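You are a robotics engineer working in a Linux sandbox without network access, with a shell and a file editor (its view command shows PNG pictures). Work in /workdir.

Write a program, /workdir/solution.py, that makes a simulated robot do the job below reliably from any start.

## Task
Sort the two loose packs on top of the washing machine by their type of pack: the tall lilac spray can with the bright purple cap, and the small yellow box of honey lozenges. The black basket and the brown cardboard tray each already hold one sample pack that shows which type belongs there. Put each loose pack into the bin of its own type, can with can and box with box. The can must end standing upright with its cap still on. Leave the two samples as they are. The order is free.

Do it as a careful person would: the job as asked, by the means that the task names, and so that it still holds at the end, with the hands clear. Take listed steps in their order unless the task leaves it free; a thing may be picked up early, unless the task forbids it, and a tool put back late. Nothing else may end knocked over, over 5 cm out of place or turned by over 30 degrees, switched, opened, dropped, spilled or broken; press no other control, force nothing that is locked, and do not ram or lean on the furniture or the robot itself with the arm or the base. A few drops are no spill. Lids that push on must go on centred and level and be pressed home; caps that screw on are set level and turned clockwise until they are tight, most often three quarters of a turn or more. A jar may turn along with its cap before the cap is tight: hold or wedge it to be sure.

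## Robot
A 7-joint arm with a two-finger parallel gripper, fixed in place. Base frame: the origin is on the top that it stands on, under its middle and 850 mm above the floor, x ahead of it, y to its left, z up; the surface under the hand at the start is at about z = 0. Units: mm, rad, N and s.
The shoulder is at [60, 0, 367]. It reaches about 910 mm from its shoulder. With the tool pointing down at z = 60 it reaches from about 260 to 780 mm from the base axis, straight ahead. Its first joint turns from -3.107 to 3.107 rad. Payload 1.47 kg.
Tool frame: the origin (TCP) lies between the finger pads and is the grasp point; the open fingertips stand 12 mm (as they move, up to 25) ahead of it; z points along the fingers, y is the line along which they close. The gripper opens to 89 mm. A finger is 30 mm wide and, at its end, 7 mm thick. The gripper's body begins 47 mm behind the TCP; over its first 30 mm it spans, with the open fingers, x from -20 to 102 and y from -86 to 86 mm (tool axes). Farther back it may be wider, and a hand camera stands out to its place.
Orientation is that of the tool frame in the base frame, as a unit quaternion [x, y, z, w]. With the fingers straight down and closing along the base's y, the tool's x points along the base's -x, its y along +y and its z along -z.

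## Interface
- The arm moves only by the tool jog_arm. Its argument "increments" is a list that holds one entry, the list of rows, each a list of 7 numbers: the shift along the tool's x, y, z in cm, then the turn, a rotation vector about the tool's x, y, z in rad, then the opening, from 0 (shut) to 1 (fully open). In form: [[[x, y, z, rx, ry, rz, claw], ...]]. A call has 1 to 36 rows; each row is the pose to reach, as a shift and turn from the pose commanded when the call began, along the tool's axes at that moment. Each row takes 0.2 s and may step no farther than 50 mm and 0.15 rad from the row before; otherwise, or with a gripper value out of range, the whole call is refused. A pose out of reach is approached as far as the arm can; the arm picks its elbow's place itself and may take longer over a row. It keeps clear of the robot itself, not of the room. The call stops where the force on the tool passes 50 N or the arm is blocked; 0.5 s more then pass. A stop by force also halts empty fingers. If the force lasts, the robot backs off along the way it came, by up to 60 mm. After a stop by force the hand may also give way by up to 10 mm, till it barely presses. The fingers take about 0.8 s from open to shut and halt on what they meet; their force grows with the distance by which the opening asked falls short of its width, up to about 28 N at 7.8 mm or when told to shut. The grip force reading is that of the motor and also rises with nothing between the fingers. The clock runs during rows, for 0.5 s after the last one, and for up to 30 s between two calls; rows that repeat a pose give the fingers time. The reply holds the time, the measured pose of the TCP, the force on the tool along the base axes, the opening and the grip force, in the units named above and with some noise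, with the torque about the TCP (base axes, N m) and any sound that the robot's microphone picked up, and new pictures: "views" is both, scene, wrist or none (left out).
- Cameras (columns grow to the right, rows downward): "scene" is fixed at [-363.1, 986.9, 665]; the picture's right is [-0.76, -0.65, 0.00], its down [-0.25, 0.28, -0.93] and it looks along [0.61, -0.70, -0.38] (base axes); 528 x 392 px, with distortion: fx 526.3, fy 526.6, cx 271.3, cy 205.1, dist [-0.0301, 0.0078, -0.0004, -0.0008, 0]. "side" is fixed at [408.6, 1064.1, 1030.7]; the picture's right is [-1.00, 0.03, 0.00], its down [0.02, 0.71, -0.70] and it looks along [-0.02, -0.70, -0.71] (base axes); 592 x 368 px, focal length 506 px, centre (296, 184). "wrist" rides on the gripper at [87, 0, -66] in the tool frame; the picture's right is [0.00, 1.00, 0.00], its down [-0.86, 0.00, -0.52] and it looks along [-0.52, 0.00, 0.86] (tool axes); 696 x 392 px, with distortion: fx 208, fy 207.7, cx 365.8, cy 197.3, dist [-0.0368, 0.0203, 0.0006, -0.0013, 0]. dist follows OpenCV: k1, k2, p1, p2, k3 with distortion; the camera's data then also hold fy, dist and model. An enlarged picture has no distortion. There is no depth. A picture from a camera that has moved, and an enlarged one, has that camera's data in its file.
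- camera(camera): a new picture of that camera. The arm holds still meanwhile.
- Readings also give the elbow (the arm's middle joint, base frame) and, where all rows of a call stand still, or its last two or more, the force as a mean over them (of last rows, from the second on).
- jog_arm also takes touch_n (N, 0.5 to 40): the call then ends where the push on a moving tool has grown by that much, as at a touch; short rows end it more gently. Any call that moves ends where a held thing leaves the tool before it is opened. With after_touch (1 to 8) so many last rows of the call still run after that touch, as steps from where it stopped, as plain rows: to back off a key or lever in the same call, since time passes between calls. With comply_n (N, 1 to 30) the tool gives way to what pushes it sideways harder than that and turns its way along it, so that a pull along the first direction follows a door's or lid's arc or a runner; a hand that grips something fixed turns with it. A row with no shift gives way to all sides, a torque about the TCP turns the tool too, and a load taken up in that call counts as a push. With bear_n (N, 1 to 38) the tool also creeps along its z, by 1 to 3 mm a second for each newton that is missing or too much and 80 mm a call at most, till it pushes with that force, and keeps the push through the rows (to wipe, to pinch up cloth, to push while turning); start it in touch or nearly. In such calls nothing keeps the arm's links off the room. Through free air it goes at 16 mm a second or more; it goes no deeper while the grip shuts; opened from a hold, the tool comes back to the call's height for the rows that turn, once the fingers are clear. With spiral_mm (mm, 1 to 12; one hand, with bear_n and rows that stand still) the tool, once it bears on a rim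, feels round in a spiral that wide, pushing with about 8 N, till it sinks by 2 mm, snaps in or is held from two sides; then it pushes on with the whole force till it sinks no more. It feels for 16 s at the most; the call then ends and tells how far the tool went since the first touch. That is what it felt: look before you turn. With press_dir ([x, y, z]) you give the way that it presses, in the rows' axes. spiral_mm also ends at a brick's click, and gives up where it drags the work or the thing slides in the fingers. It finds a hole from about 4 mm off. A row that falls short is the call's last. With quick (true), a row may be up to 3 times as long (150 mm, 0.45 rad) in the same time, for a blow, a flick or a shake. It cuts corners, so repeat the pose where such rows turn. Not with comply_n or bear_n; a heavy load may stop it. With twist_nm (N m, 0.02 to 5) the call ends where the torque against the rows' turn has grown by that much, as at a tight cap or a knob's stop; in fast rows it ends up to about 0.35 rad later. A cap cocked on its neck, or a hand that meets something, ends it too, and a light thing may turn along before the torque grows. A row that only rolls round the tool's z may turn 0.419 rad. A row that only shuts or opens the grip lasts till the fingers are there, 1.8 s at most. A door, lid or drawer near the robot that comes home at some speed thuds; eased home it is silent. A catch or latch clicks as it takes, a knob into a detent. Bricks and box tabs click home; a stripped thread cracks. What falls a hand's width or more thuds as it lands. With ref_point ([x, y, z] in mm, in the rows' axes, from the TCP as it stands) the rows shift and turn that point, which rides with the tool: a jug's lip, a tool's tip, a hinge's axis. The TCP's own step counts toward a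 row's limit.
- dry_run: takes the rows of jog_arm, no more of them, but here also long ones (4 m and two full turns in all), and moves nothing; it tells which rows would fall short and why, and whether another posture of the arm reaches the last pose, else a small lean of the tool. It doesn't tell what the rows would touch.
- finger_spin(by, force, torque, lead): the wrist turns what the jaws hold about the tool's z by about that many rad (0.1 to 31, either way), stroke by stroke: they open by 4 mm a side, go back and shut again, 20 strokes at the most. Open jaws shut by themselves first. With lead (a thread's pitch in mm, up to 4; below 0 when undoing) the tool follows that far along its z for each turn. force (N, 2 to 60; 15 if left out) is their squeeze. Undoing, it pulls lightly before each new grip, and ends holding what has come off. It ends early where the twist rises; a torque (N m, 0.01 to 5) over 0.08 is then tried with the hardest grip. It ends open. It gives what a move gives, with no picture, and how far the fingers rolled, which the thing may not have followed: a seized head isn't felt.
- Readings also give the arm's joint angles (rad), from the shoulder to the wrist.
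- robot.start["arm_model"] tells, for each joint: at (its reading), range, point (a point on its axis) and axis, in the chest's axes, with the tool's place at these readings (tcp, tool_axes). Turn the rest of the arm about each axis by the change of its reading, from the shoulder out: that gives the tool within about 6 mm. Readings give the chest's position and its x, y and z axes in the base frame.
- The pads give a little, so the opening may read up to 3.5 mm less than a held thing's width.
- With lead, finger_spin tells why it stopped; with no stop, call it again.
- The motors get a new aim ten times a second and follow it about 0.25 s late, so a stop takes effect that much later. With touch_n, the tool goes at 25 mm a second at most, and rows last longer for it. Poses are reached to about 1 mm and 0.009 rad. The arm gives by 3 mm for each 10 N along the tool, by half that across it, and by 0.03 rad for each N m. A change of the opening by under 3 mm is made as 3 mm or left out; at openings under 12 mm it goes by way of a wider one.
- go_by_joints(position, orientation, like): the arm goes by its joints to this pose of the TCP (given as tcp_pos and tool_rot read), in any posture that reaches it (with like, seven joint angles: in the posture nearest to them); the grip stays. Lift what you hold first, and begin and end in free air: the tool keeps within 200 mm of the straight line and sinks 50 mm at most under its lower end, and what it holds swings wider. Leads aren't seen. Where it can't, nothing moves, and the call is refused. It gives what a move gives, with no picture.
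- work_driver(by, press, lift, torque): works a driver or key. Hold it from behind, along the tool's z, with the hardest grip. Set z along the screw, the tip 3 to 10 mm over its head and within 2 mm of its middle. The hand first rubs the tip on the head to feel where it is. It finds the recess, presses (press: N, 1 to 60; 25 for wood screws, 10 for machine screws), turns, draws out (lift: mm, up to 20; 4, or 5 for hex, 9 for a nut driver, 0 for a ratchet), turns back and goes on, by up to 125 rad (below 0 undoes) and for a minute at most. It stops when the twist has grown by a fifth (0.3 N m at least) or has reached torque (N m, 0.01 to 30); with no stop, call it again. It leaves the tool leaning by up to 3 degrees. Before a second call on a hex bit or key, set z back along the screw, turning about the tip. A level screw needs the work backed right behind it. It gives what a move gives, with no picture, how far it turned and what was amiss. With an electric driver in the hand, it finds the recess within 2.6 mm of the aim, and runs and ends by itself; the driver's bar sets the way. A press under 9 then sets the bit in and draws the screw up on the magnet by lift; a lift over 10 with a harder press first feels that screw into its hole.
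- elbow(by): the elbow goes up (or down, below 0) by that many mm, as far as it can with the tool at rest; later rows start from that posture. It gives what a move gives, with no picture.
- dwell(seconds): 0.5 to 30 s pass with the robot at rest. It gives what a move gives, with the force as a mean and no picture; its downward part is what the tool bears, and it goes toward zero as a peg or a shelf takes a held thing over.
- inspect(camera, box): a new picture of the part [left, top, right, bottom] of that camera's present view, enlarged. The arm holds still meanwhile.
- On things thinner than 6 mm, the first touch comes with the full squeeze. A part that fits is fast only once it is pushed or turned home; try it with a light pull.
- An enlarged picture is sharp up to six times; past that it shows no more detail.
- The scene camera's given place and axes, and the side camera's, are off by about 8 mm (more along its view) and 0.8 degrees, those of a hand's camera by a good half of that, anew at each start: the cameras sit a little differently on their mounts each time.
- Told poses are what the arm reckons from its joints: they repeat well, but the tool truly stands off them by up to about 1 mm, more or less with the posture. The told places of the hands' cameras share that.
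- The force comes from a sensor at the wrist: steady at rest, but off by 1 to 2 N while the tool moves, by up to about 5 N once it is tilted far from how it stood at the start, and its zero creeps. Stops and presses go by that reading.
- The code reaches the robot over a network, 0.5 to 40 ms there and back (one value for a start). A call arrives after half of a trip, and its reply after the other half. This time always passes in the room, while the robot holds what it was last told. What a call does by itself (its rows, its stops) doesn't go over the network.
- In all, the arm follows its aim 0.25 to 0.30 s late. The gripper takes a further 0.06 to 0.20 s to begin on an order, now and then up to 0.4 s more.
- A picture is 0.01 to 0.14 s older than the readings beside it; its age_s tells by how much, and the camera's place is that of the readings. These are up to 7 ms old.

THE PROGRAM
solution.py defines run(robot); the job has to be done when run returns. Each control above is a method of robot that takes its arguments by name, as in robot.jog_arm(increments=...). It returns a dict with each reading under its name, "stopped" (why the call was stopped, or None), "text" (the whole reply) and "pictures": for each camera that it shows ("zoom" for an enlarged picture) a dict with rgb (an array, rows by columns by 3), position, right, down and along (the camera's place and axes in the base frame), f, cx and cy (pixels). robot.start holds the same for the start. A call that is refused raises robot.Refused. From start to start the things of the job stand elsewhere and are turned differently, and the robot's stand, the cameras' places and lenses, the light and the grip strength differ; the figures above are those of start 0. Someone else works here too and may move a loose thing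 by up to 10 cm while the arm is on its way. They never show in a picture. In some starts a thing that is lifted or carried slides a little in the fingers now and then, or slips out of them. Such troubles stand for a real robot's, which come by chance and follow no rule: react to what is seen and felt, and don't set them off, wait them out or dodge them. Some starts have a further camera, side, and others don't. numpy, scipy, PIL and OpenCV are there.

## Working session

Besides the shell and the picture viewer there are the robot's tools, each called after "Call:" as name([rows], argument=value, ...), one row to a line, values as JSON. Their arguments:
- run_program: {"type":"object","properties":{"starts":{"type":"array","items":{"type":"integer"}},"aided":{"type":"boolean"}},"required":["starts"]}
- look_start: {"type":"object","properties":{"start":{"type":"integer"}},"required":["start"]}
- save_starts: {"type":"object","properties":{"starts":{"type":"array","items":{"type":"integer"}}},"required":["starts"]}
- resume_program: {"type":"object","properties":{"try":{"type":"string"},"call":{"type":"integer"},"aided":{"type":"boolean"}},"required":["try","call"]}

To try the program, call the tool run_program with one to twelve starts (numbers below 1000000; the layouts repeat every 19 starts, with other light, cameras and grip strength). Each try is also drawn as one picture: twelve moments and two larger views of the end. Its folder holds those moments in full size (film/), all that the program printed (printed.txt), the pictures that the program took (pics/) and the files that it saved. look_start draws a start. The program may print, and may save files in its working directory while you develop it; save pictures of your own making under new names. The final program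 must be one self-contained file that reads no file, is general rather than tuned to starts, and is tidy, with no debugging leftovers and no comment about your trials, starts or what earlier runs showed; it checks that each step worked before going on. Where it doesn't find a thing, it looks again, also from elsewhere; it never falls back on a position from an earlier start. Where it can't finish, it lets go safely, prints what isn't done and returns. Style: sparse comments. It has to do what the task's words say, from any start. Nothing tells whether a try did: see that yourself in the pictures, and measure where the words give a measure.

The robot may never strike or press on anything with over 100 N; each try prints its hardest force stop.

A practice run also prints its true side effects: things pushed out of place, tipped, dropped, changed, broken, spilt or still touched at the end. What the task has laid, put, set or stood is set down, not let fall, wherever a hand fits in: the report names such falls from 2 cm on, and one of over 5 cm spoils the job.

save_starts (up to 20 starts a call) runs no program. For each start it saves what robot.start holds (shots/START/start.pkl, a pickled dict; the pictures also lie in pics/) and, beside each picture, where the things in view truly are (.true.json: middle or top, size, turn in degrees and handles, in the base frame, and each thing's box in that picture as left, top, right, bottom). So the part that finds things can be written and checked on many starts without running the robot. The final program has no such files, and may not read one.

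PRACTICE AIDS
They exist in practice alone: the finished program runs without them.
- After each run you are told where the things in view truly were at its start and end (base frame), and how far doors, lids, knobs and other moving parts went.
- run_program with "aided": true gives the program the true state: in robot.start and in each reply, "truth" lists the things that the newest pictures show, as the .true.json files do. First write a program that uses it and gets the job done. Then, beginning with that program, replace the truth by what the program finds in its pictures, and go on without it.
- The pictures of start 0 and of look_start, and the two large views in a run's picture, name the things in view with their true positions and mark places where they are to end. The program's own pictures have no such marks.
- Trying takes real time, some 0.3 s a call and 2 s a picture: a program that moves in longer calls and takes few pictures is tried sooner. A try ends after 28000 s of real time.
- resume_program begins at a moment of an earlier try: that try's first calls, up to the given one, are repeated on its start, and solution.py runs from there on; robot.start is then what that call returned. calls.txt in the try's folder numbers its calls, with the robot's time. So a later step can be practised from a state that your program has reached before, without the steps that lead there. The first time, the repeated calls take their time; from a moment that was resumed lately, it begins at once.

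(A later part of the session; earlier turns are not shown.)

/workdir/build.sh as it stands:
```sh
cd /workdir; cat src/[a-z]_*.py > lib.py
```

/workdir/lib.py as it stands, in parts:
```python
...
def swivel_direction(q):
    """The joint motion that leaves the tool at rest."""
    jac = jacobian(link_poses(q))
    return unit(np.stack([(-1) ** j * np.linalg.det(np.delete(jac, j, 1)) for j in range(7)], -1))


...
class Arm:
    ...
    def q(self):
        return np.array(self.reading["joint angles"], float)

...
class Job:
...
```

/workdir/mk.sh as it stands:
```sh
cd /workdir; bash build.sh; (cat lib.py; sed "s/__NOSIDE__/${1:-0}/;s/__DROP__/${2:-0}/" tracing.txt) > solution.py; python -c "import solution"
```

Call:
run_program(starts=[70,71,72,73,74,76,77,79,80,81,82,83])

```text
start 70: the program ran to its end; ended at 252 s after 151 calls; force stops 0; side effects: none; picture: runs/021_start70/film.png
truly, at the start (base frame, mm): lozenge box middle [91.0, -300.0, 35.0], turned 12.0 degrees; air freshener can middle [45.0, -207.0, 106.0], turned 86.0 degrees; bulb tray top [356.0, -40.0, 3.0], turned -90.0 degrees; air freshener can cap middle [45.0, -207.0, 220.0], turned 86.0 degrees; handkerchief middle [122.0, -671.0, 1.0], its own corners [[-13.0, -547.0, 1.0], [-29.0, -768.0, 1.0], [250.0, -789.0, 1.0], [266.0, -569.0, 1.0]], 100% lying open; stain stick middle [320.0, -567.0, 580.0], turned -98.0 degrees; tumble dryer water tank middle [-42.0, -642.0, -82.0], slid to 0.0 (shut 0.0, open 200.0); stain powder tub middle [354.0, -470.0, 586.0], turned -88.0 degrees; face mask box middle [401.0, -390.0, 49.0], turned -90.0 degrees; toiletry basket middle [376.0, -340.0, 59.0], turned -90.0 degrees; stain stick cap middle [320.0, -567.0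, 620.0], turned -98.0 degrees; stain powder tub middle [352.0, -346.0, 586.0], turned -91.0 degrees; spray starch can middle [329.0, -633.0, 624.0], turned -92.0 degrees
truly, at the end (base frame, mm): lozenge box middle [376.0, -294.0, 39.0], turned 142.0 degrees; black basket top [376.0, -340.0, 3.0], turned -90.0 degrees; air freshener can middle [360.0, -44.0, 110.0], turned 71.0 degrees; bulb tray top [356.0, -40.0, 3.0], turned -90.0 degrees; washer cold valve middle [454.0, -250.0, 170.0], turned to 90.0 degrees (shut 0.0, open 90.0); toiletry basket middle [376.0, -340.0, 59.0], turned -90.0 degrees; face mask box middle [401.0, -390.0, 49.0], turned -90.0 degrees; washer hot valve middle [454.0, -110.0, 170.0], turned to 90.0 degrees (shut 0.0, open 90.0); air freshener can cap middle [360.0, -44.0, 224.0], turned 71.0 degrees; stain powder tub middle [352.0, -346.0, 586.0], turned -91.0 degrees; bulb tray middle [356.0, -40.0, 18.0], turned -90.0 degrees; stain powder tub middle [354.0, -470.0, 586.0], turned -88.0 degrees; wool wash bottle middle [334.0, -232.0, 623.0], turned -89.0 degrees; disinfectant can cap middle [356.0, 60.0, 179.0], turned -90.0 degrees; stain stick middle [320.0, -567.0, 580.0], turned -98.0 degrees; wool wash bottle middle [411.0, -235.0, 623.0], turned -89.0 degrees
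truly, parts that move: tumble dryer water tank slides from 0 (shut) to 200 (open) mm: 0 at the start, 0 to 0 on the way, 0 at the end; washer cold valve turns from 0 (shut) to 90 (open) degrees: 90 at the start, 90 to 90 on the way, 90 at the end; washer hot valve turns from 0 (shut) to 90 (open) degrees: 90 at the start, 90 to 90 on the way, 90 at the end; washing machine program dial turns from 0 (shut) to 315 (open) degrees: 0 at the start, 0 to 0 on the way, 0 at the end; washing machine soap drawer slides from 0 (shut) to 200 (open) mm: 0 at the start, 0 to 0 on the way, 0 at the end
Looking again: the pack has slid in the fingers
The box is in its bin.
The can is in its bin.

start 71: the program ran to its end; ended at 174 s after 101 calls; force stops 0; side effects: none; picture: runs/021_start71/film.png
truly, at the start (base frame, mm): lozenge box middle [254.0, 345.0, 35.0], turned 141.0 degrees; black basket top [336.0, 173.0, 3.0], turned -135.0 degrees; air freshener can middle [362.0, 437.0, 106.0], turned -120.0 degrees; bulb tray top [534.0, 400.0, 3.0], turned -135.0 degrees; air freshener can cap middle [362.0, 437.0, 220.0], turned -120.0 degrees; toiletry basket middle [336.0, 173.0, 59.0], turned -135.0 degrees; washing machine program dial middle [283.0, 459.0, -73.0], turned to 0.0 degrees (shut 0.0, open 315.0); washing machine power button middle [179.0, 344.0, -89.0], slid to -0.0 (shut 0.0, open 2.0); face mask box middle [318.0, 120.0, 49.0], turned -135.0 degrees; washing machine start button middle [105.0, 270.0, -89.0], slid to -0.0 (shut 0.0, open 2.0); disinfectant can cap middle [604.0, 470.0, 179.0], turned -135.0 degrees; bulb tray middle [534.0, 400.0, 18.0], turned -135.0 degrees; disinfectant can middle [604.0, 470.0, 87.0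], turned -135.0 degrees
truly, at the end (base frame, mm): lozenge box middle [370.0, 213.0, 39.0], turned -175.0 degrees; air freshener can middle [508.0, 377.0, 110.0], turned -145.0 degrees; bulb tray top [534.0, 400.0, 3.0], turned -135.0 degrees; air freshener can cap middle [508.0, 377.0, 224.0], turned -145.0 degrees; disinfectant can cap middle [605.0, 470.0, 179.0], turned -135.0 degrees; toiletry basket middle [337.0, 174.0, 59.0], turned -135.0 degrees; face mask box middle [319.0, 121.0, 49.0], turned -135.0 degrees; stain powder tub middle [500.0, 2.0, 586.0], turned -136.0 degrees
truly, parts that move: washing machine program dial turns from 0 (shut) to 315 (open) degrees: 0 at the start, 0 to 0 on the way, 0 at the end; washing machine power button slides from 0 (shut) to 2 (open) mm: -0 at the start, -0 to -0 on the way, -0 at the end; washing machine start button slides from 0 (shut) to 2 (open) mm: -0 at the start, -0 to -0 on the way, -0 at the end; washing machine soap drawer slides from 0 (shut) to 200 (open) mm: 0 at the start, 0 to 0 on the way, 0 at the end; tumble dryer water tank slides from 0 (shut) to 200 (open) mm: 0 at the start, 0 to 0 on the way, 0 at the end; washer hot valve turns from 0 (shut) to 90 (open) degrees: 90 at the start, 90 to 90 on the way, 90 at the end; washer cold valve turns from 0 (shut) to 90 (open) degrees: 90 at the start, 90 to 90 on the way, 90 at the end
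The box is in its bin.
The can is in its bin.

start 72: the program ran to its end; ended at 170 s after 97 calls; force stops 0; side effects: none; picture: runs/021_start72/film.png
truly, at the start (base frame, mm): lozenge box middle [269.0, 307.0, 35.0], turned 98.0 degrees; black basket top [336.0, 173.0, 3.0], turned -135.0 degrees; air freshener can middle [365.0, 434.0, 106.0], turned 79.0 degrees; bulb tray top [534.0, 400.0, 3.0], turned -135.0 degrees; air freshener can cap middle [365.0, 434.0, 220.0], turned 79.0 degrees; disinfectant can cap middle [604.0, 470.0, 179.0], turned -135.0 degrees; toiletry basket middle [336.0, 173.0, 59.0], turned -135.0 degrees; disinfectant can middle [604.0, 470.0, 87.0], turned -135.0 degrees; bulb tray middle [534.0, 400.0, 18.0], turned -135.0 degrees; face mask box middle [318.0, 120.0, 49.0], turned -135.0 degrees; washer hot valve middle [703.0, 132.0, 170.0], turned to 90.0 degrees (shut 0.0, open 90.0); washer cold valve middle [604.0, 33.0, 170.0], turned to 90.0 degrees (shut 0.0, open 90.0); fabric softener bottle middle [614.0, 209.0, 653.0], turned -133.0 degrees; stain powder tub middle [464.0, 37.0, 586.0], turned -136.0 degrees; fabric softener bottle middle [714.0, 312.0, 653.0], turned -137.0 degrees
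truly, at the end (base frame, mm): lozenge box middle [375.0, 212.0, 39.0], turned 95.0 degrees; air freshener can middle [523.0, 386.0, 110.0], turned 58.0 degrees; bulb tray top [534.0, 400.0, 3.0], turned -135.0 degrees; air freshener can cap middle [523.0, 386.0, 224.0], turned 58.0 degrees; disinfectant can cap middle [604.0, 470.0, 179.0], turned -135.0 degrees; toiletry basket middle [336.0, 173.0, 59.0], turned -135.0 degrees; disinfectant can middle [604.0, 470.0, 87.0], turned -135.0 degrees; bulb tray middle [534.0, 400.0, 18.0], turned -135.0 degrees; face mask box middle [318.0, 120.0, 49.0], turned -135.0 degrees; washing machine program dial middle [248.0, 495.0, -73.0], turned to 0.0 degrees (shut 0.0, open 315.0)
truly, parts that move: washer hot valve turns from 0 (shut) to 90 (open) degrees: 90 at the start, 90 to 90 on the way, 90 at the end; washer cold valve turns from 0 (shut) to 90 (open) degrees: 90 at the start, 90 to 90 on the way, 90 at the end; washing machine program dial turns from 0 (shut) to 315 (open) degrees: 0 at the start, 0 to 0 on the way, 0 at the end; washing machine soap drawer slides from 0 (shut) to 200 (open) mm: 0 at the start, 0 to 0 on the way, 0 at the end; tumble dryer water tank slides from 0 (shut) to 200 (open) mm: 0 at the start, 0 to 0 on the way, 0 at the end
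The box is in its bin.
The can is in its bin.

start 73: the program ran to its end; ended at 208 s after 103 calls; force stops 0; side effects: none; picture: runs/021_start73/film.png
truly, at the start (base frame, mm): lozenge box middle [298.0, 262.0, 35.0], turned -133.0 degrees; black basket top [364.0, 145.0, 3.0], turned -135.0 degrees; air freshener can middle [335.0, 358.0, 106.0], turned -115.0 degrees; bulb tray top [562.0, 371.0, 3.0], turned -135.0 degrees; air freshener can cap middle [335.0, 358.0, 220.0], turned -115.0 degrees; disinfectant can cap middle [633.0, 442.0, 179.0], turned -135.0 degrees; toiletry basket middle [364.0, 145.0, 59.0], turned -135.0 degrees; face mask box middle [346.0, 92.0, 49.0], turned -135.0 degrees; washing machine program dial middle [283.0, 459.0, -73.0], turned to 0.0 degrees (shut 0.0, open 315.0); bulb tray middle [562.0, 371.0, 18.0], turned -135.0 degrees; disinfectant can middle [633.0, 442.0, 87.0], turned -135.0 degrees
truly, at the end (base frame, mm): lozenge box middle [396.0, 183.0, 39.0], turned -174.0 degrees; black basket top [364.0, 145.0, 3.0], turned -135.0 degrees; air freshener can middle [533.0, 337.0, 110.0], turned -124.0 degrees; bulb tray top [562.0, 371.0, 3.0], turned -135.0 degrees; air freshener can cap middle [533.0, 337.0, 224.0], turned -124.0 degrees; stain powder tub middle [500.0, 2.0, 586.0], turned -136.0 degrees; wool wash bottle middle [567.0, 95.0, 623.0], turned -134.0 degrees; toiletry basket middle [364.0, 145.0, 59.0], turned -135.0 degrees; washer cold valve middle [639.0, -3.0, 170.0], turned to 90.0 degrees (shut 0.0, open 90.0); face mask box middle [347.0, 92.0, 49.0], turned -135.0 degrees; wool wash bottle middle [619.0, 39.0, 623.0], turned -134.0 degrees; stain powder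 tub cap middle [500.0, 2.0, 637.0], turned -136.0 degrees; fabric softener bottle middle [650.0, 174.0, 653.0], turned -133.0 degrees; stain powder tub middle [413.0, -87.0, 586.0], turned -133.0 degrees; washer hot valve middle [738.0, 96.0, 170.0], turned to 90.0 degrees (shut 0.0, open 90.0); disinfectant can cap middle [633.0, 442.0, 179.0], turned -135.0 degrees
truly, parts that move: washing machine program dial turns from 0 (shut) to 315 (open) degrees: 0 at the start, 0 to 0 on the way, 0 at the end; washing machine soap drawer slides from 0 (shut) to 200 (open) mm: 0 at the start, 0 to 0 on the way, 0 at the end; washing machine start button slides from 0 (shut) to 2 (open) mm: -0 at the start, -0 to -0 on the way, -0 at the end; washing machine power button slides from 0 (shut) to 2 (open) mm: -0 at the start, -0 to -0 on the way, -0 at the end; washer hot valve turns from 0 (shut) to 90 (open) degrees: 90 at the start, 90 to 90 on the way, 90 at the end; washer cold valve turns from 0 (shut) to 90 (open) degrees: 90 at the start, 90 to 90 on the way, 90 at the end; tumble dryer water tank slides from 0 (shut) to 200 (open) mm: 0 at the start, 0 to 0 on the way, 0 at the end
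The box is in its bin.
The can is in its bin.

start 74: the program ran to its end; ended at 250 s after 155 calls; force stops 0; side effects: none; picture: runs/021_start74/film.png
truly, at the start (base frame, mm): lozenge box middle [12.0, -328.0, 35.0], turned -49.0 degrees; air freshener can middle [114.0, -213.0, 106.0], turned -41.0 degrees; bulb tray top [317.0, -40.0, 3.0], turned -90.0 degrees; face mask box middle [362.0, -390.0, 49.0], turned -90.0 degrees; air freshener can cap middle [114.0, -213.0, 220.0], turned -41.0 degrees; toiletry basket middle [337.0, -340.0, 59.0], turned -90.0 degrees; washer cold valve middle [454.0, -250.0, 170.0], turned to 90.0 degrees (shut 0.0, open 90.0); stain powder tub middle [354.0, -470.0, 586.0], turned -88.0 degrees; stain stick middle [320.0, -567.0, 580.0], turned -98.0 degrees; handkerchief middle [122.0, -671.0, 1.0], its own corners [[-13.0, -547.0, 1.0], [-29.0, -768.0, 1.0], [250.0, -789.0, 1.0], [266.0, -569.0, 1.0]], 100% lying open; stain powder tub middle [352.0, -346.0, 586.0], turned -91.0 degrees; stain stick cap middle [320.0, -567.0, 620.0], turned -98.0 degrees; stain powder tub cap middle [354.0, -470.0, 637.0], turned -88.0 degrees; washer hot valve middle [454.0, -110.0, 170.0], turned to 90.0 degrees (shut 0.0, open 90.0); stain powder tub cap middle [352.0, -346.0, 637.0], turned -91.0 degrees; spray starch can middle [329.0, -633.0, 624.0], turned -92.0 degrees
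truly, at the end (base frame, mm): lozenge box middle [337.0, -287.0, 39.0], turned -41.0 degrees; black basket top [337.0, -340.0, 3.0], turned -90.0 degrees; air freshener can middle [324.0, -100.0, 110.0], turned -42.0 degrees; bulb tray top [317.0, -40.0, 3.0], turned -90.0 degrees; stain powder tub middle [352.0, -346.0, 586.0], turned -91.0 degrees; stain powder tub middle [354.0, -470.0, 586.0], turned -88.0 degrees; wool wash bottle middle [334.0, -232.0, 623.0], turned -89.0 degrees; stain stick middle [320.0, -567.0, 580.0], turned -98.0 degrees; stain powder tub cap middle [352.0, -346.0, 637.0], turned -91.0 degrees; air freshener can cap middle [324.0, -100.0, 224.0], turned -42.0 degrees; stain powder tub cap middle [354.0, -470.0, 637.0], turned -88.0 degrees; stain stick cap middle [320.0, -567.0, 620.0], turned -98.0 degrees; wool wash bottle middle [411.0, -235.0, 623.0], turned -89.0 degrees; washer cold valve middle [454.0, -250.0, 170.0], turned to 90.0 degrees (shut 0.0, open 90.0); toiletry basket middle [337.0, -340.0, 59.0], turned -90.0 degrees; face mask box middle [362.0, -390.0, 49.0], turned -90.0 degrees
truly, parts that move: washer cold valve turns from 0 (shut) to 90 (open) degrees: 90 at the start, 90 to 90 on the way, 90 at the end; washer hot valve turns from 0 (shut) to 90 (open) degrees: 90 at the start, 90 to 90 on the way, 90 at the end; washing machine program dial turns from 0 (shut) to 315 (open) degrees: 0 at the start, 0 to 0 on the way, 0 at the end; tumble dryer water tank slides from 0 (shut) to 200 (open) mm: 0 at the start, 0 to 0 on the way, 0 at the end; washing machine soap drawer slides from 0 (shut) to 200 (open) mm: 0 at the start, 0 to 0 on the way, 0 at the end
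Looking again: the pack has slid in the fingers
Looking again: the pack has slid in the fingers
The box is in its bin.
The can is in its bin.

start 76: the program ran to its end; ended at 295 s after 179 calls; force stops 0; side effects: none; picture: runs/021_start76/film.png
truly, at the start (base frame, mm): lozenge box middle [233.0, 153.0, 35.0], turned 32.0 degrees; air freshener can middle [497.0, 288.0, 106.0], turned 24.0 degrees; bulb tray top [711.0, 222.0, 3.0], turned -135.0 degrees; air freshener can cap middle [497.0, 288.0, 220.0], turned 24.0 degrees; toiletry basket middle [513.0, -4.0, 59.0], turned -135.0 degrees; face mask box middle [496.0, -57.0, 49.0], turned -135.0 degrees; washer cold valve middle [639.0, -3.0, 170.0], turned to 90.0 degrees (shut 0.0, open 90.0); stain stick middle [320.0, -132.0, 580.0], turned -143.0 degrees; stain powder tub middle [413.0, -87.0, 586.0], turned -133.0 degrees; handkerchief middle [107.0, -66.0, 1.0], its own corners [[99.0, 117.0, 1.0], [-68.0, -28.0, 1.0], [114.0, -240.0, 1.0], [281.0, -95.0, 1.0]], 100% lying open; stain powder tub middle [500.0, 2.0, 586.0], turned -136.0 degrees; stain stick middle [354.0, -164.0, 580.0], turned -140.0 degrees; wool wash bottle middle [567.0, 95.0, 623.0], turned -134.0 degrees; spray starch can middle [280.0, -185.0, 624.0], turned -137.0 degrees; washer hot valve middle [738.0, 96.0, 170.0], turned to 90.0 degrees (shut 0.0, open 90.0)
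truly, at the end (base frame, mm): lozenge box middle [550.0, 31.0, 39.0], turned 90.0 degrees; black basket top [513.0, -4.0, 3.0], turned -135.0 degrees; air freshener can middle [665.0, 171.0, 110.0], turned 18.0 degrees; bulb tray top [711.0, 222.0, 3.0], turned -135.0 degrees; air freshener can cap middle [665.0, 171.0, 224.0], turned 18.0 degrees; disinfectant can cap middle [782.0, 293.0, 179.0], turned -135.0 degrees; disinfectant can middle [782.0, 293.0, 87.0], turned -135.0 degrees; washer hot valve middle [738.0, 96.0, 170.0], turned to 90.0 degrees (shut 0.0, open 90.0); bulb tray middle [711.0, 222.0, 18.0], turned -135.0 degrees; fabric softener bottle middle [650.0, 174.0, 653.0], turned -133.0 degrees; fabric softener bottle middle [749.0, 277.0, 653.0], turned -137.0 degrees; washer cold valve middle [639.0, -3.0, 170.0], turned to 90.0 degrees (shut 0.0, open 90.0); wool wash bottle middle [567.0, 95.0, 623.0], turned -134.0 degrees; washing machine soap drawer middle [476.0, 522.0, -80.0], slid to 0.0 (shut 0.0, open 200.0); stain powder tub middle [500.0, 2.0, 586.0], turned -136.0 degrees
truly, parts that move: washer cold valve turns from 0 (shut) to 90 (open) degrees: 90 at the start, 90 to 90 on the way, 90 at the end; washer hot valve turns from 0 (shut) to 90 (open) degrees: 90 at the start, 90 to 90 on the way, 90 at the end; washing machine power button slides from 0 (shut) to 2 (open) mm: -0 at the start, -0 to -0 on the way, -0 at the end; washing machine start button slides from 0 (shut) to 2 (open) mm: -0 at the start, -0 to -0 on the way, -0 at the end; washing machine program dial turns from 0 (shut) to 315 (open) degrees: 0 at the start, 0 to 0 on the way, 0 at the end; washing machine soap drawer slides from 0 (shut) to 200 (open) mm: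 0 at the start, 0 to 0 on the way, 0 at the end; tumble dryer water tank slides from 0 (shut) to 200 (open) mm: 0 at the start, 0 to 0 on the way, 0 at the end
Looking again: stopped in row 6: the held thing left the tool; the commanded pose is now the measured one
Looking again: the pack has slid in the fingers
The box is in its bin.
The can is in its bin.

start 77: the program ran to its end; ended at 345 s after 200 calls; force stops 0; side effects: none; picture: runs/021_start77/film.png
truly, at the start (base frame, mm): lozenge box middle [266.0, 70.0, 35.0], turned 179.0 degrees; black basket top [360.0, -111.0, 3.0], turned 180.0 degrees; air freshener can middle [550.0, 95.0, 106.0], turned -137.0 degrees; bulb tray top [660.0, -91.0, 3.0], turned 180.0 degrees; toiletry basket middle [360.0, -111.0, 59.0], turned 180.0 degrees; face mask box middle [310.0, -136.0, 49.0], turned 180.0 degrees; washer cold valve middle [450.0, -404.0, 170.0], turned to 90.0 degrees (shut 0.0, open 90.0); air freshener can cap middle [550.0, 95.0, 220.0], turned -137.0 degrees; washer hot valve middle [590.0, -404.0, 170.0], turned to 90.0 degrees (shut 0.0, open 90.0); bulb tray middle [660.0, -91.0, 18.0], turned 180.0 degrees; disinfectant can cap middle [760.0, -91.0, 179.0], turned 180.0 degrees; wool wash bottle middle [467.0, -284.0, 623.0], turned -179.0 degrees; disinfectant can middle [760.0, -91.0, 87.0], turned 180.0 degrees; stain powder tub middle [230.0, -304.0, 586.0], turned -178.0 degrees; handkerchief middle [29.0, -72.0, 1.0], its own corners [[153.0, 63.0, 1.0], [-68.0, 79.0, 1.0], [-90.0, -200.0, 1.0], [131.0, -216.0, 1.0]], 100% lying open
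truly, at the end (base frame, mm): lozenge box middle [411.0, -111.0, 39.0], turned 140.0 degrees; air freshener can middle [615.0, -89.0, 110.0], turned -146.0 degrees; bulb tray top [660.0, -91.0, 3.0], turned 180.0 degrees; air freshener can cap middle [615.0, -89.0, 224.0], turned -146.0 degrees; disinfectant can cap middle [760.0, -91.0, 179.0], turned 180.0 degrees; fabric softener bottle middle [582.0, -287.0, 653.0], turned -178.0 degrees; wool wash bottle middle [467.0, -284.0, 623.0], turned -179.0 degrees; fabric softener bottle middle [725.0, -284.0, 653.0], turned 178.0 degrees; disinfectant can middle [760.0, -91.0, 87.0], turned 180.0 degrees; bulb tray middle [660.0, -91.0, 18.0], turned 180.0 degrees; washer hot valve middle [590.0, -404.0, 170.0], turned to 90.0 degrees (shut 0.0, open 90.0)
truly, parts that move: washer cold valve turns from 0 (shut) to 90 (open) degrees: 90 at the start, 90 to 90 on the way, 90 at the end; washer hot valve turns from 0 (shut) to 90 (open) degrees: 90 at the start, 90 to 90 on the way, 90 at the end; washing machine soap drawer slides from 0 (shut) to 200 (open) mm: 0 at the start, 0 to 0 on the way, 0 at the end; washing machine program dial turns from 0 (shut) to 315 (open) degrees: 0 at the start, 0 to 0 on the way, 0 at the end; washing machine power button slides from 0 (shut) to 2 (open) mm: -0 at the start, -0 to -0 on the way, -0 at the end; tumble dryer water tank slides from 0 (shut) to 200 (open) mm: 0 at the start, 0 to 0 on the way, 0 at the end
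Looking again: the elbow is off its path
Looking again: stopped in row 4: the held thing left the tool; the commanded pose is now the measured one
Looking again: the pack has slid in the fingers
Looking again: the pack has slid in the fingers
The box is in its bin.
The can is in its bin.

start 79: the program ran to its end; ended at 214 s after 123 calls; force stops 0; side effects: none; picture: runs/021_start79/film.png
truly, at the start (base frame, mm): lozenge box middle [424.0, 158.0, 35.0], turned -107.0 degrees; black basket top [501.0, 8.0, 3.0], turned -135.0 degrees; air freshener can middle [431.0, 347.0, 106.0], turned 88.0 degrees; bulb tray top [699.0, 234.0, 3.0], turned -135.0 degrees; air freshener can cap middle [431.0, 347.0, 220.0], turned 88.0 degrees; washing machine program dial middle [283.0, 459.0, -73.0], turned to 0.0 degrees (shut 0.0, open 315.0); washing machine soap drawer middle [476.0, 522.0, -80.0], slid to 0.0 (shut 0.0, open 200.0); disinfectant can cap middle [770.0, 305.0, 179.0], turned -135.0 degrees; toiletry basket middle [501.0, 8.0, 59.0], turned -135.0 degrees; bulb tray middle [699.0, 234.0, 18.0], turned -135.0 degrees
truly, at the end (base frame, mm): lozenge box middle [534.0, 50.0, 39.0], turned -173.0 degrees; air freshener can middle [662.0, 197.0, 110.0], turned 79.0 degrees; bulb tray top [699.0, 234.0, 3.0], turned -135.0 degrees; air freshener can cap middle [662.0, 197.0, 224.0], turned 79.0 degrees; disinfectant can cap middle [770.0, 305.0, 179.0], turned -135.0 degrees; washer hot valve middle [738.0, 96.0, 170.0], turned to 90.0 degrees (shut 0.0, open 90.0); washer cold valve middle [639.0, -3.0, 170.0], turned to 90.0 degrees (shut 0.0, open 90.0); disinfectant can middle [770.0, 305.0, 87.0], turned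 -135.0 degrees; bulb tray middle [699.0, 234.0, 18.0], turned -135.0 degrees; fabric softener bottle middle [650.0, 174.0, 653.0], turned -133.0 degrees; fabric softener bottle middle [749.0, 277.0, 653.0], turned -137.0 degrees; toiletry basket middle [502.0, 8.0, 59.0], turned -135.0 degrees; face mask box middle [484.0, -45.0, 49.0], turned -135.0 degrees
truly, parts that move: washing machine program dial turns from 0 (shut) to 315 (open) degrees: 0 at the start, 0 to 0 on the way, 0 at the end; washing machine soap drawer slides from 0 (shut) to 200 (open) mm: 0 at the start, 0 to 0 on the way, 0 at the end; washer hot valve turns from 0 (shut) to 90 (open) degrees: 90 at the start, 90 to 90 on the way, 90 at the end; washer cold valve turns from 0 (shut) to 90 (open) degrees: 90 at the start, 90 to 90 on the way, 90 at the end; tumble dryer water tank slides from 0 (shut) to 200 (open) mm: 0 at the start, 0 to 0 on the way, 0 at the end
The box is in its bin.
The can is in its bin.

start 80: the program ran to its end; ended at 221 s after 126 calls; force stops 0; side effects: none; picture: runs/021_start80/film.png
truly, at the start (base frame, mm): lozenge box middle [155.0, -319.0, 35.0], turned 96.0 degrees; black basket top [350.0, -340.0, 3.0], turned -90.0 degrees; air freshener can middle [46.0, -215.0, 106.0], turned -65.0 degrees; bulb tray top [330.0, -40.0, 3.0], turned -90.0 degrees; air freshener can cap middle [46.0, -215.0, 220.0], turned -65.0 degrees; toiletry basket middle [350.0, -340.0, 59.0], turned -90.0 degrees; handkerchief middle [122.0, -671.0, 1.0], its own corners [[-13.0, -547.0, 1.0], [-29.0, -768.0, 1.0], [250.0, -789.0, 1.0], [266.0, -569.0, 1.0]], 100% lying open; face mask box middle [375.0, -390.0, 49.0], turned -90.0 degrees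; tumble dryer water tank middle [-42.0, -642.0, -82.0], slid to 0.0 (shut 0.0, open 200.0); washer cold valve middle [454.0, -250.0, 170.0], turned to 90.0 degrees (shut 0.0, open 90.0); washing machine program dial middle [-124.0, -175.0, -73.0], turned to 0.0 degrees (shut 0.0, open 315.0); stain stick middle [320.0, -567.0, 580.0], turned -98.0 degrees; stain powder tub middle [352.0, -346.0, 586.0], turned -91.0 degrees; stain powder tub middle [354.0, -470.0, 586.0], turned -88.0 degrees
truly, at the end (base frame, mm): lozenge box middle [348.0, -286.0, 39.0], turned 136.0 degrees; black basket top [350.0, -340.0, 3.0], turned -90.0 degrees; air freshener can middle [329.0, -83.0, 110.0], turned -122.0 degrees; toiletry basket middle [350.0, -340.0, 59.0], turned -90.0 degrees; stain powder tub middle [352.0, -346.0, 586.0], turned -91.0 degrees; face mask box middle [375.0, -390.0, 49.0], turned -90.0 degrees; washer cold valve middle [454.0, -250.0, 170.0], turned to 90.0 degrees (shut 0.0, open 90.0); air freshener can cap middle [329.0, -83.0, 224.0], turned -122.0 degrees; stain powder tub middle [354.0, -470.0, 586.0], turned -88.0 degrees; stain stick middle [320.0, -567.0, 580.0], turned -98.0 degrees; wool wash bottle middle [334.0, -232.0, 623.0], turned -89.0 degrees; stain powder tub cap middle [352.0, -346.0, 637.0], turned -91.0 degrees; stain powder tub cap middle [354.0, -470.0, 637.0], turned -88.0 degrees; stain stick cap middle [320.0, -567.0, 620.0], turned -98.0 degrees; stain stick middle [414.0, -568.0, 580.0], turned -98.0 degrees; washer hot valve middle [454.0, -110.0, 170.0], turned to 90.0 degrees (shut 0.0, open 90.0)
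truly, parts that move: tumble dryer water tank slides from 0 (shut) to 200 (open) mm: 0 at the start, 0 to 0 on the way, 0 at the end; washer cold valve turns from 0 (shut) to 90 (open) degrees: 90 at the start, 90 to 90 on the way, 90 at the end; washing machine program dial turns from 0 (shut) to 315 (open) degrees: 0 at the start, 0 to 0 on the way, 0 at the end; lint vacuum key slides from 0 (shut) to 3 (open) mm: -0 at the start, -0 to -0 on the way, -0 at the end; washer hot valve turns from 0 (shut) to 90 (open) degrees: 90 at the start, 90 to 90 on the way, 90 at the end; washing machine soap drawer slides from 0 (shut) to 200 (open) mm: 0 at the start, 0 to 0 on the way, 0 at the end
Looking again: the elbow is off its path
Looking again: the pack has slid in the fingers
The box is in its bin.
The can is in its bin.

start 81: the program ran to its end; ended at 211 s after 128 calls; force stops 0; side effects: none; picture: runs/021_start81/film.png
truly, at the start (base frame, mm): lozenge box middle [254.0, 366.0, 35.0], turned -159.0 degrees; black basket top [353.0, 156.0, 3.0], turned -135.0 degrees; air freshener can middle [370.0, 407.0, 106.0], turned -40.0 degrees; bulb tray top [551.0, 383.0, 3.0], turned -135.0 degrees; face mask box middle [335.0, 103.0, 49.0], turned -135.0 degrees; toiletry basket middle [353.0, 156.0, 59.0], turned -135.0 degrees; air freshener can cap middle [370.0, 407.0, 220.0], turned -40.0 degrees; washer cold valve middle [639.0, -3.0, 170.0], turned to 90.0 degrees (shut 0.0, open 90.0); washer hot valve middle [738.0, 96.0, 170.0], turned to 90.0 degrees (shut 0.0, open 90.0); bulb tray middle [551.0, 383.0, 18.0], turned -135.0 degrees; handkerchief middle [107.0, -66.0, 1.0], its own corners [[99.0, 117.0, 1.0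], [-68.0, -28.0, 1.0], [114.0, -240.0, 1.0], [281.0, -95.0, 1.0]], 100% lying open; disinfectant can cap middle [621.0, 453.0, 179.0], turned -135.0 degrees; disinfectant can middle [621.0, 453.0, 87.0], turned -135.0 degrees
truly, at the end (base frame, mm): lozenge box middle [386.0, 196.0, 39.0], turned -175.0 degrees; black basket top [353.0, 156.0, 3.0], turned -135.0 degrees; air freshener can middle [538.0, 367.0, 110.0], turned -71.0 degrees; bulb tray top [551.0, 383.0, 3.0], turned -135.0 degrees; air freshener can cap middle [538.0, 367.0, 224.0], turned -71.0 degrees; disinfectant can cap middle [622.0, 453.0, 179.0], turned -135.0 degrees; toiletry basket middle [353.0, 156.0, 59.0], turned -135.0 degrees; face mask box middle [335.0, 103.0, 49.0], turned -135.0 degrees; disinfectant can middle [622.0, 453.0, 87.0], turned -135.0 degrees; bulb tray middle [551.0, 383.0, 18.0], turned -135.0 degrees
truly, parts that move: washer cold valve turns from 0 (shut) to 90 (open) degrees: 90 at the start, 90 to 90 on the way, 90 at the end; washer hot valve turns from 0 (shut) to 90 (open) degrees: 90 at the start, 90 to 90 on the way, 90 at the end; washing machine soap drawer slides from 0 (shut) to 200 (open) mm: 0 at the start, 0 to 0 on the way, 0 at the end; washing machine program dial turns from 0 (shut) to 315 (open) degrees: 0 at the start, 0 to 0 on the way, 0 at the end; washing machine power button slides from 0 (shut) to 2 (open) mm: -0 at the start, -0 to -0 on the way, -0 at the end; tumble dryer water tank slides from 0 (shut) to 200 (open) mm: 0 at the start, 0 to 0 on the way, 0 at the end
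Looking again: the arm was blocked (forearm on something outside); the commanded pose is now the measured one
The box is in its bin.
The can is in its bin.

start 82: the program ran to its end; ended at 218 s after 133 calls; force stops 0; side effects: none; picture: runs/021_start82/film.png
truly, at the start (base frame, mm): lozenge box middle [221.0, 233.0, 35.0], turned 0.0 degrees; black basket top [397.0, 113.0, 3.0], turned -135.0 degrees; air freshener can middle [364.0, 335.0, 106.0], turned 95.0 degrees; bulb tray top [595.0, 339.0, 3.0], turned -135.0 degrees; face mask box middle [379.0, 59.0, 49.0], turned -135.0 degrees; toiletry basket middle [397.0, 113.0, 59.0], turned -135.0 degrees; washer cold valve middle [604.0, 33.0, 170.0], turned to 90.0 degrees (shut 0.0, open 90.0); handkerchief middle [71.0, -30.0, 1.0], its own corners [[64.0, 153.0, 1.0], [-104.0, 8.0, 1.0], [79.0, -205.0, 1.0], [246.0, -60.0, 1.0]], 100% lying open; stain stick middle [285.0, -97.0, 580.0], turned -143.0 degrees; stain powder tub middle [377.0, -52.0, 586.0], turned -133.0 degrees; air freshener can cap middle [364.0, 335.0, 220.0], turned 95.0 degrees; lint vacuum middle [67.0, -315.0, 26.0], turned -135.0 degrees; stain powder tub middle [464.0, 37.0, 586.0], turned -136.0 degrees; washer hot valve middle [703.0, 132.0, 170.0], turned to 90.0 degrees (shut 0.0, open 90.0)
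truly, at the end (base frame, mm): lozenge box middle [432.0, 150.0, 39.0], turned -177.0 degrees; air freshener can middle [557.0, 305.0, 110.0], turned 97.0 degrees; bulb tray top [595.0, 339.0, 3.0], turned -135.0 degrees; air freshener can cap middle [557.0, 305.0, 224.0], turned 97.0 degrees; disinfectant can cap middle [665.0, 410.0, 179.0], turned -135.0 degrees; washer hot valve middle [703.0, 132.0, 170.0], turned to 90.0 degrees (shut 0.0, open 90.0); disinfectant can middle [665.0, 410.0, 87.0], turned -135.0 degrees; fabric softener bottle middle [714.0, 312.0, 653.0], turned -137.0 degrees; fabric softener bottle middle [614.0, 209.0, 653.0], turned -133.0 degrees; wool wash bottle middle [531.0, 130.0, 623.0], turned -134.0 degrees; bulb tray middle [595.0, 339.0, 18.0], turned -135.0 degrees; washer cold valve middle [604.0, 33.0, 170.0], turned to 90.0 degrees (shut 0.0, open 90.0); wool wash bottle middle [584.0, 74.0, 623.0], turned -134.0 degrees; stain powder tub middle [464.0, 37.0, 586.0], turned -136.0 degrees; hand soap bottle middle [990.0, 410.0, 547.0], turned -145.0 degrees; wool wash bottle cap middle [531.0, 130.0, 710.0], turned -134.0 degrees
truly, parts that move: washer cold valve turns from 0 (shut) to 90 (open) degrees: 90 at the start, 90 to 90 on the way, 90 at the end; washer hot valve turns from 0 (shut) to 90 (open) degrees: 90 at the start, 90 to 90 on the way, 90 at the end; tumble dryer water tank slides from 0 (shut) to 200 (open) mm: 0 at the start, 0 to 0 on the way, 0 at the end; washing machine program dial turns from 0 (shut) to 315 (open) degrees: 0 at the start, 0 to 0 on the way, 0 at the end; washing machine soap drawer slides from 0 (shut) to 200 (open) mm: 0 at the start, 0 to 0 on the way, 0 at the end
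The box is in its bin.
The can is in its bin.

start 83: the program ran to its end; ended at 333 s after 192 calls; force stops 0; side effects: none; picture: runs/021_start83/film.png
truly, at the start (base frame, mm): lozenge box middle [301.0, 93.0, 35.0], turned -169.0 degrees; air freshener can middle [413.0, 324.0, 106.0], turned 61.0 degrees; bulb tray top [713.0, 220.0, 3.0], turned -135.0 degrees; air freshener can cap middle [413.0, 324.0, 220.0], turned 61.0 degrees; disinfectant can cap middle [784.0, 291.0, 179.0], turned -135.0 degrees; washer hot valve middle [738.0, 96.0, 170.0], turned to 90.0 degrees (shut 0.0, open 90.0); washer cold valve middle [639.0, -3.0, 170.0], turned to 90.0 degrees (shut 0.0, open 90.0); disinfectant can middle [784.0, 291.0, 87.0], turned -135.0 degrees; toiletry basket middle [515.0, -6.0, 59.0], turned -135.0 degrees; bulb tray middle [713.0, 220.0, 18.0], turned -135.0 degrees; washing machine program dial middle [283.0, 459.0, -73.0], turned to 0.0 degrees (shut 0.0, open 315.0); washing machine soap drawer middle [476.0, 522.0, -80.0], slid to 0.0 (shut 0.0, open 200.0); face mask box middle [498.0, -59.0, 49.0], turned -135.0 degrees
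truly, at the end (base frame, mm): lozenge box middle [552.0, 29.0, 39.0], turned 90.0 degrees; black basket top [516.0, -6.0, 3.0], turned -135.0 degrees; air freshener can middle [670.0, 197.0, 110.0], turned 4.0 degrees; bulb tray top [713.0, 220.0, 3.0], turned -135.0 degrees; face mask box middle [498.0, -59.0, 49.0], turned -135.0 degrees; washer cold valve middle [639.0, -3.0, 170.0], turned to 90.0 degrees (shut 0.0, open 90.0); toiletry basket middle [516.0, -6.0, 59.0], turned -135.0 degrees; stain stick middle [320.0, -132.0, 580.0], turned -143.0 degrees; air freshener can cap middle [670.0, 197.0, 224.0], turned 4.0 degrees; spray starch can middle [280.0, -185.0, 624.0], turned -137.0 degrees; washer hot valve middle [738.0, 96.0, 170.0], turned to 90.0 degrees (shut 0.0, open 90.0); handkerchief middle [107.0, -66.0, 1.0], its own corners [[99.0, 117.0, 1.0], [-68.0, -28.0, 1.0], [114.0, -240.0, 1.0], [281.0, -95.0, 1.0]], 100% lying open; dryer sheet box middle [192.0, -288.0, 588.0], turned -137.0 degrees
truly, parts that move: washer hot valve turns from 0 (shut) to 90 (open) degrees: 90 at the start, 90 to 90 on the way, 90 at the end; washer cold valve turns from 0 (shut) to 90 (open) degrees: 90 at the start, 90 to 90 on the way, 90 at the end; washing machine program dial turns from 0 (shut) to 315 (open) degrees: 0 at the start, 0 to 0 on the way, 0 at the end; washing machine soap drawer slides from 0 (shut) to 200 (open) mm: 0 at the start, 0 to 0 on the way, 0 at the end; washing machine power button slides from 0 (shut) to 2 (open) mm: -0 at the start, -0 to -0 on the way, -0 at the end; washing machine start button slides from 0 (shut) to 2 (open) mm: -0 at the start, -0 to -0 on the way, -0 at the end; tumble dryer water tank slides from 0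 (shut) to 200 (open) mm: 0 at the start, 0 to 0 on the way, 0 at the end
Looking again: no clear motion was found
Looking again: no clear motion was found
Looking again: the pack has slid in the fingers
The box is in its bin.
The can is in its bin.
```

```bash
cd /workdir/runs/021_start81; ls . film pics | head -60; head -c 600 calls.txt; grep -n -i "block" calls.txt printed.txt | cut -c1-400; wc calls.txt
```

```text
.:
calls.txt
film
film.png
pics
printed.txt
solution.py

film:
00_0s.png
01_31s.png
02_39s.png
03_51s.png
04_65s.png
05_87s.png
06_97s.png
07_114s.png
08_141s.png
09_163s.png
10_184s.png
11_211s.png

pics:
000_scene.json
000_scene.png
000_side.json
000_side.png
000_wrist.json
000_wrist.png
006_scene.json
006_scene.png
007_side.json
007_side.png
008_wrist.json
008_wrist.png
016_scene.json
016_scene.png
017_side.json
017_side.png
018_wrist.json
018_wrist.png
022_scene.json
022_scene.png
023_side.json
023_side.png
024_wrist.json
024_wrist.png
028_scene.json
028_scene.png
029_side.json
029_side.png
030_wrist.json
030_wrist.png
033_scene.json
033_scene.png
034_side.json
034_side.png
035_wrist.json
035_wrist.png
038_scene.json
1 7.8 s jog_arm
2 8.5 s jog_arm
3 9.4 s go_by_joints
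4 10.1 s go_by_joints
5 10.1 s camera
6 10.1 s camera
7 10.1 s camera
8 25.8 s jog_arm
9 29.0 s jog_arm
10 30.0 s go_by_joints
11 30.9 s go_by_joints
12 31.9 s jog_arm
13 31.9 s camera
14 31.9 s camera
15 31.9 s camera
16 38.4 s jog_arm
17 39.3 s go_by_joints
18 39.4 s camera
19 39.4 s camera
20 39.4 s camera
21 44.2 s jog_arm
22 45.3 s jog_arm
23 45.3 s camera
24 45.3 s camera
25 45.3 s camera
26 51.5 s jog_arm
27 51.5 s camera
28 51.5 s camera
29 51.5 s camera
30 57.5 s jog_arm
31 57.5 s camera
32 57.5 s camera
33 57.5 s camera
34 62.5 s jprinted.txt:1:Looking again: the arm was blocked (forearm on something outside); the commanded pose is now the measured one
 128  512 2415 calls.txt
```

View /workdir/runs/021_start81/film.png

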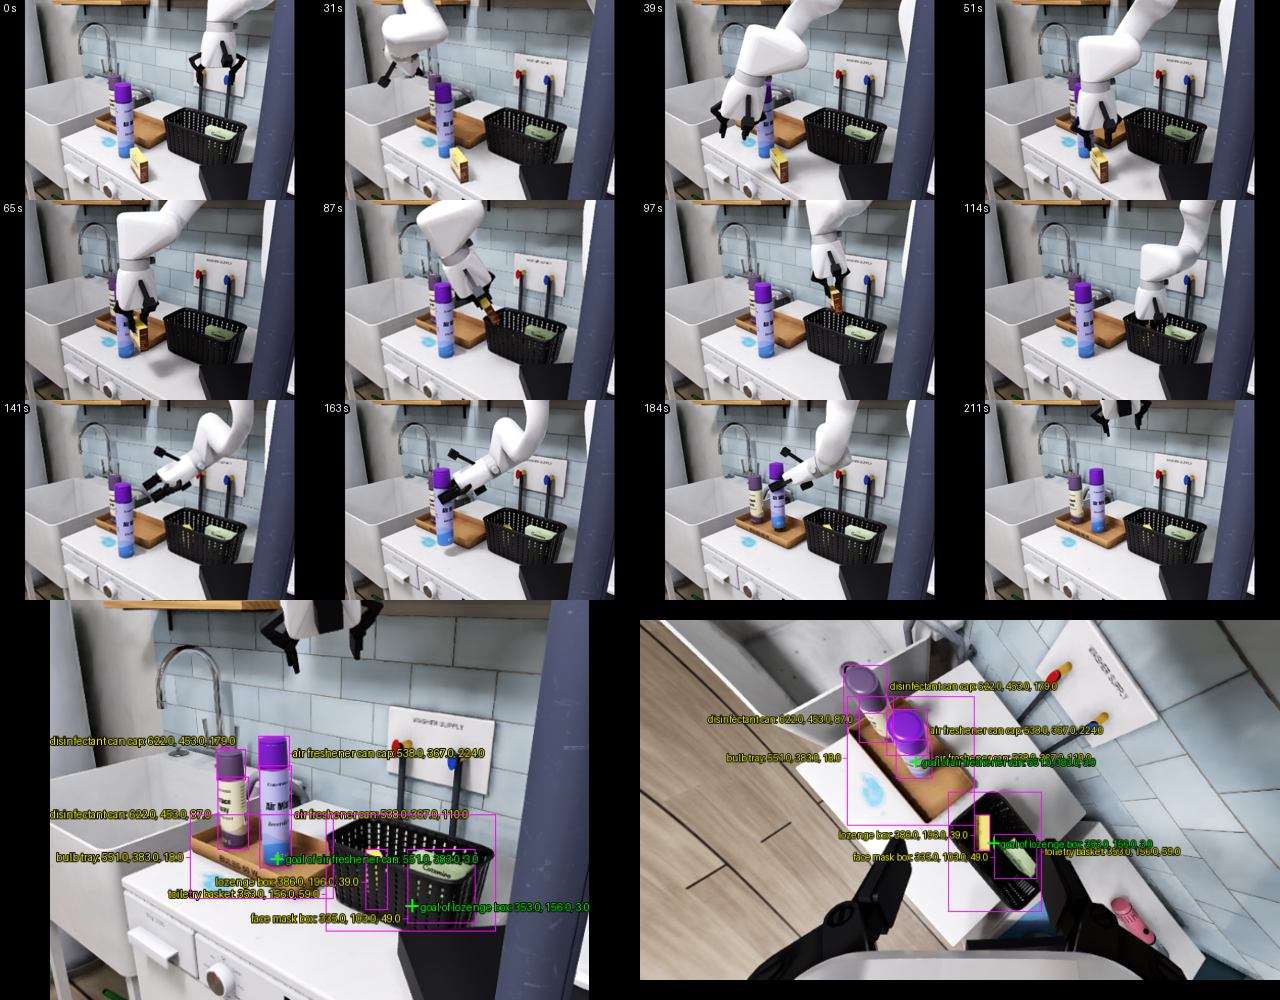

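```bash
cd /workdir; export OMP_NUM_THREADS=1 OPENBLAS_NUM_THREADS=1; grep -v camera runs/021_start81/calls.txt | awk '{printf "%s:%s:%s ", $1,$2,substr($4,1,3)}'; echo; ls runs/021_start81/pics/*scene.png | xargs -n1 basename | tr '\n' ' '; python - <<'EOF'
s=open('/workdir/tracing.txt').read()
if '_sw=' not in s:
    s=s.replace("_rc=Job.recover","""_sw=Arm.swivel
def _swv(a,posture):
    q0=a.q
    try:return _sw(a,posture)
    finally:
        if np.abs(a.q-q0).max()>0 or abs((posture-q0)@swivel_direction(q0[None])[0])>=0.1:_CALLS.append('   swivel t%s %s -> %s aim %s %s'%(a.reading['time'],q0.round(2).tolist(),a.q.round(3).tolist(),posture.round(2).tolist(),a.reading['stopped'] or ''))
Arm.swivel=_swv
_fo=Arm.follow
def _fol(a,path,space,*x,**o):
    _PATHS.append((len(_LOG),path,space.solids,space.opening));return _fo(a,path,space,*x,**o)
Arm.follow=_fol
_PATHS=[]
_rc=Job.recover""")
    s=s.replace("a.reading['force'],r or '',snd or ''))","a.reading['force'],r or '',snd or '')+' q'+str(a.q.round(3).tolist()))")
    s=s.replace("finally:_pk.dump(_LOG","finally:_pk.dump(_PATHS,open('paths.pkl','wb'));_pk.dump(_LOG")
    open('/workdir/tracing.txt','w').write(s)
EOF
bash mk.sh
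```

```text
1:7.8:jog 2:8.5:jog 3:9.4:go_ 4:10.1:go_ 8:25.8:jog 9:29.0:jog 10:30.0:go_ 11:30.9:go_ 12:31.9:jog 16:38.4:jog 17:39.3:go_ 21:44.2:jog 22:45.3:jog 26:51.5:jog 30:57.5:jog 34:62.5:jog 35:64.8:jog 39:69.4:jog 40:70.4:go_ 41:71.4:go_ 42:72.3:go_ 46:79.2:jog 47:87.4:jog 48:88.2:jog 49:89.2:go_ 50:90.1:go_ 54:95.6:jog 55:96.6:go_ 59:100.9:jog 60:106.3:jog 64:110.1:jog 65:113.9:jog 69:118.3:jog 70:120.8:jog 74:133.8:jog 75:136.8:jog 76:137.8:go_ 77:138.7:go_ 78:140.4:jog 79:141.4:go_ 80:142.3:go_ 81:143.0:jog 85:149.4:jog 89:155.4:jog 93:159.9:jog 94:161.5:jog 95:162.8:jog 99:172.3:jog 100:173.3:go_ 101:174.1:go_ 102:177.3:jog 103:178.3:go_ 107:182.5:jog 108:184.4:jog 112:188.6:jog 113:192.6:jog 117:197.1:jog 118:198.3:jog 119:199.7:jog 120:202.2:jog 124:209.7:jog 125:210.6:jog 
000_scene.png 006_scene.png 016_scene.png 022_scene.png 028_scene.png 033_scene.png 038_scene.png 044_scene.png 052_scene.png 062_scene.png 068_scene.png 074_scene.png 080_scene.png 086_scene.png 099_scene.png 103_scene.png 107_scene.png 113_scene.png 122_scene.png 127_scene.png 132_scene.png 139_scene.png 144_scene.png 
```

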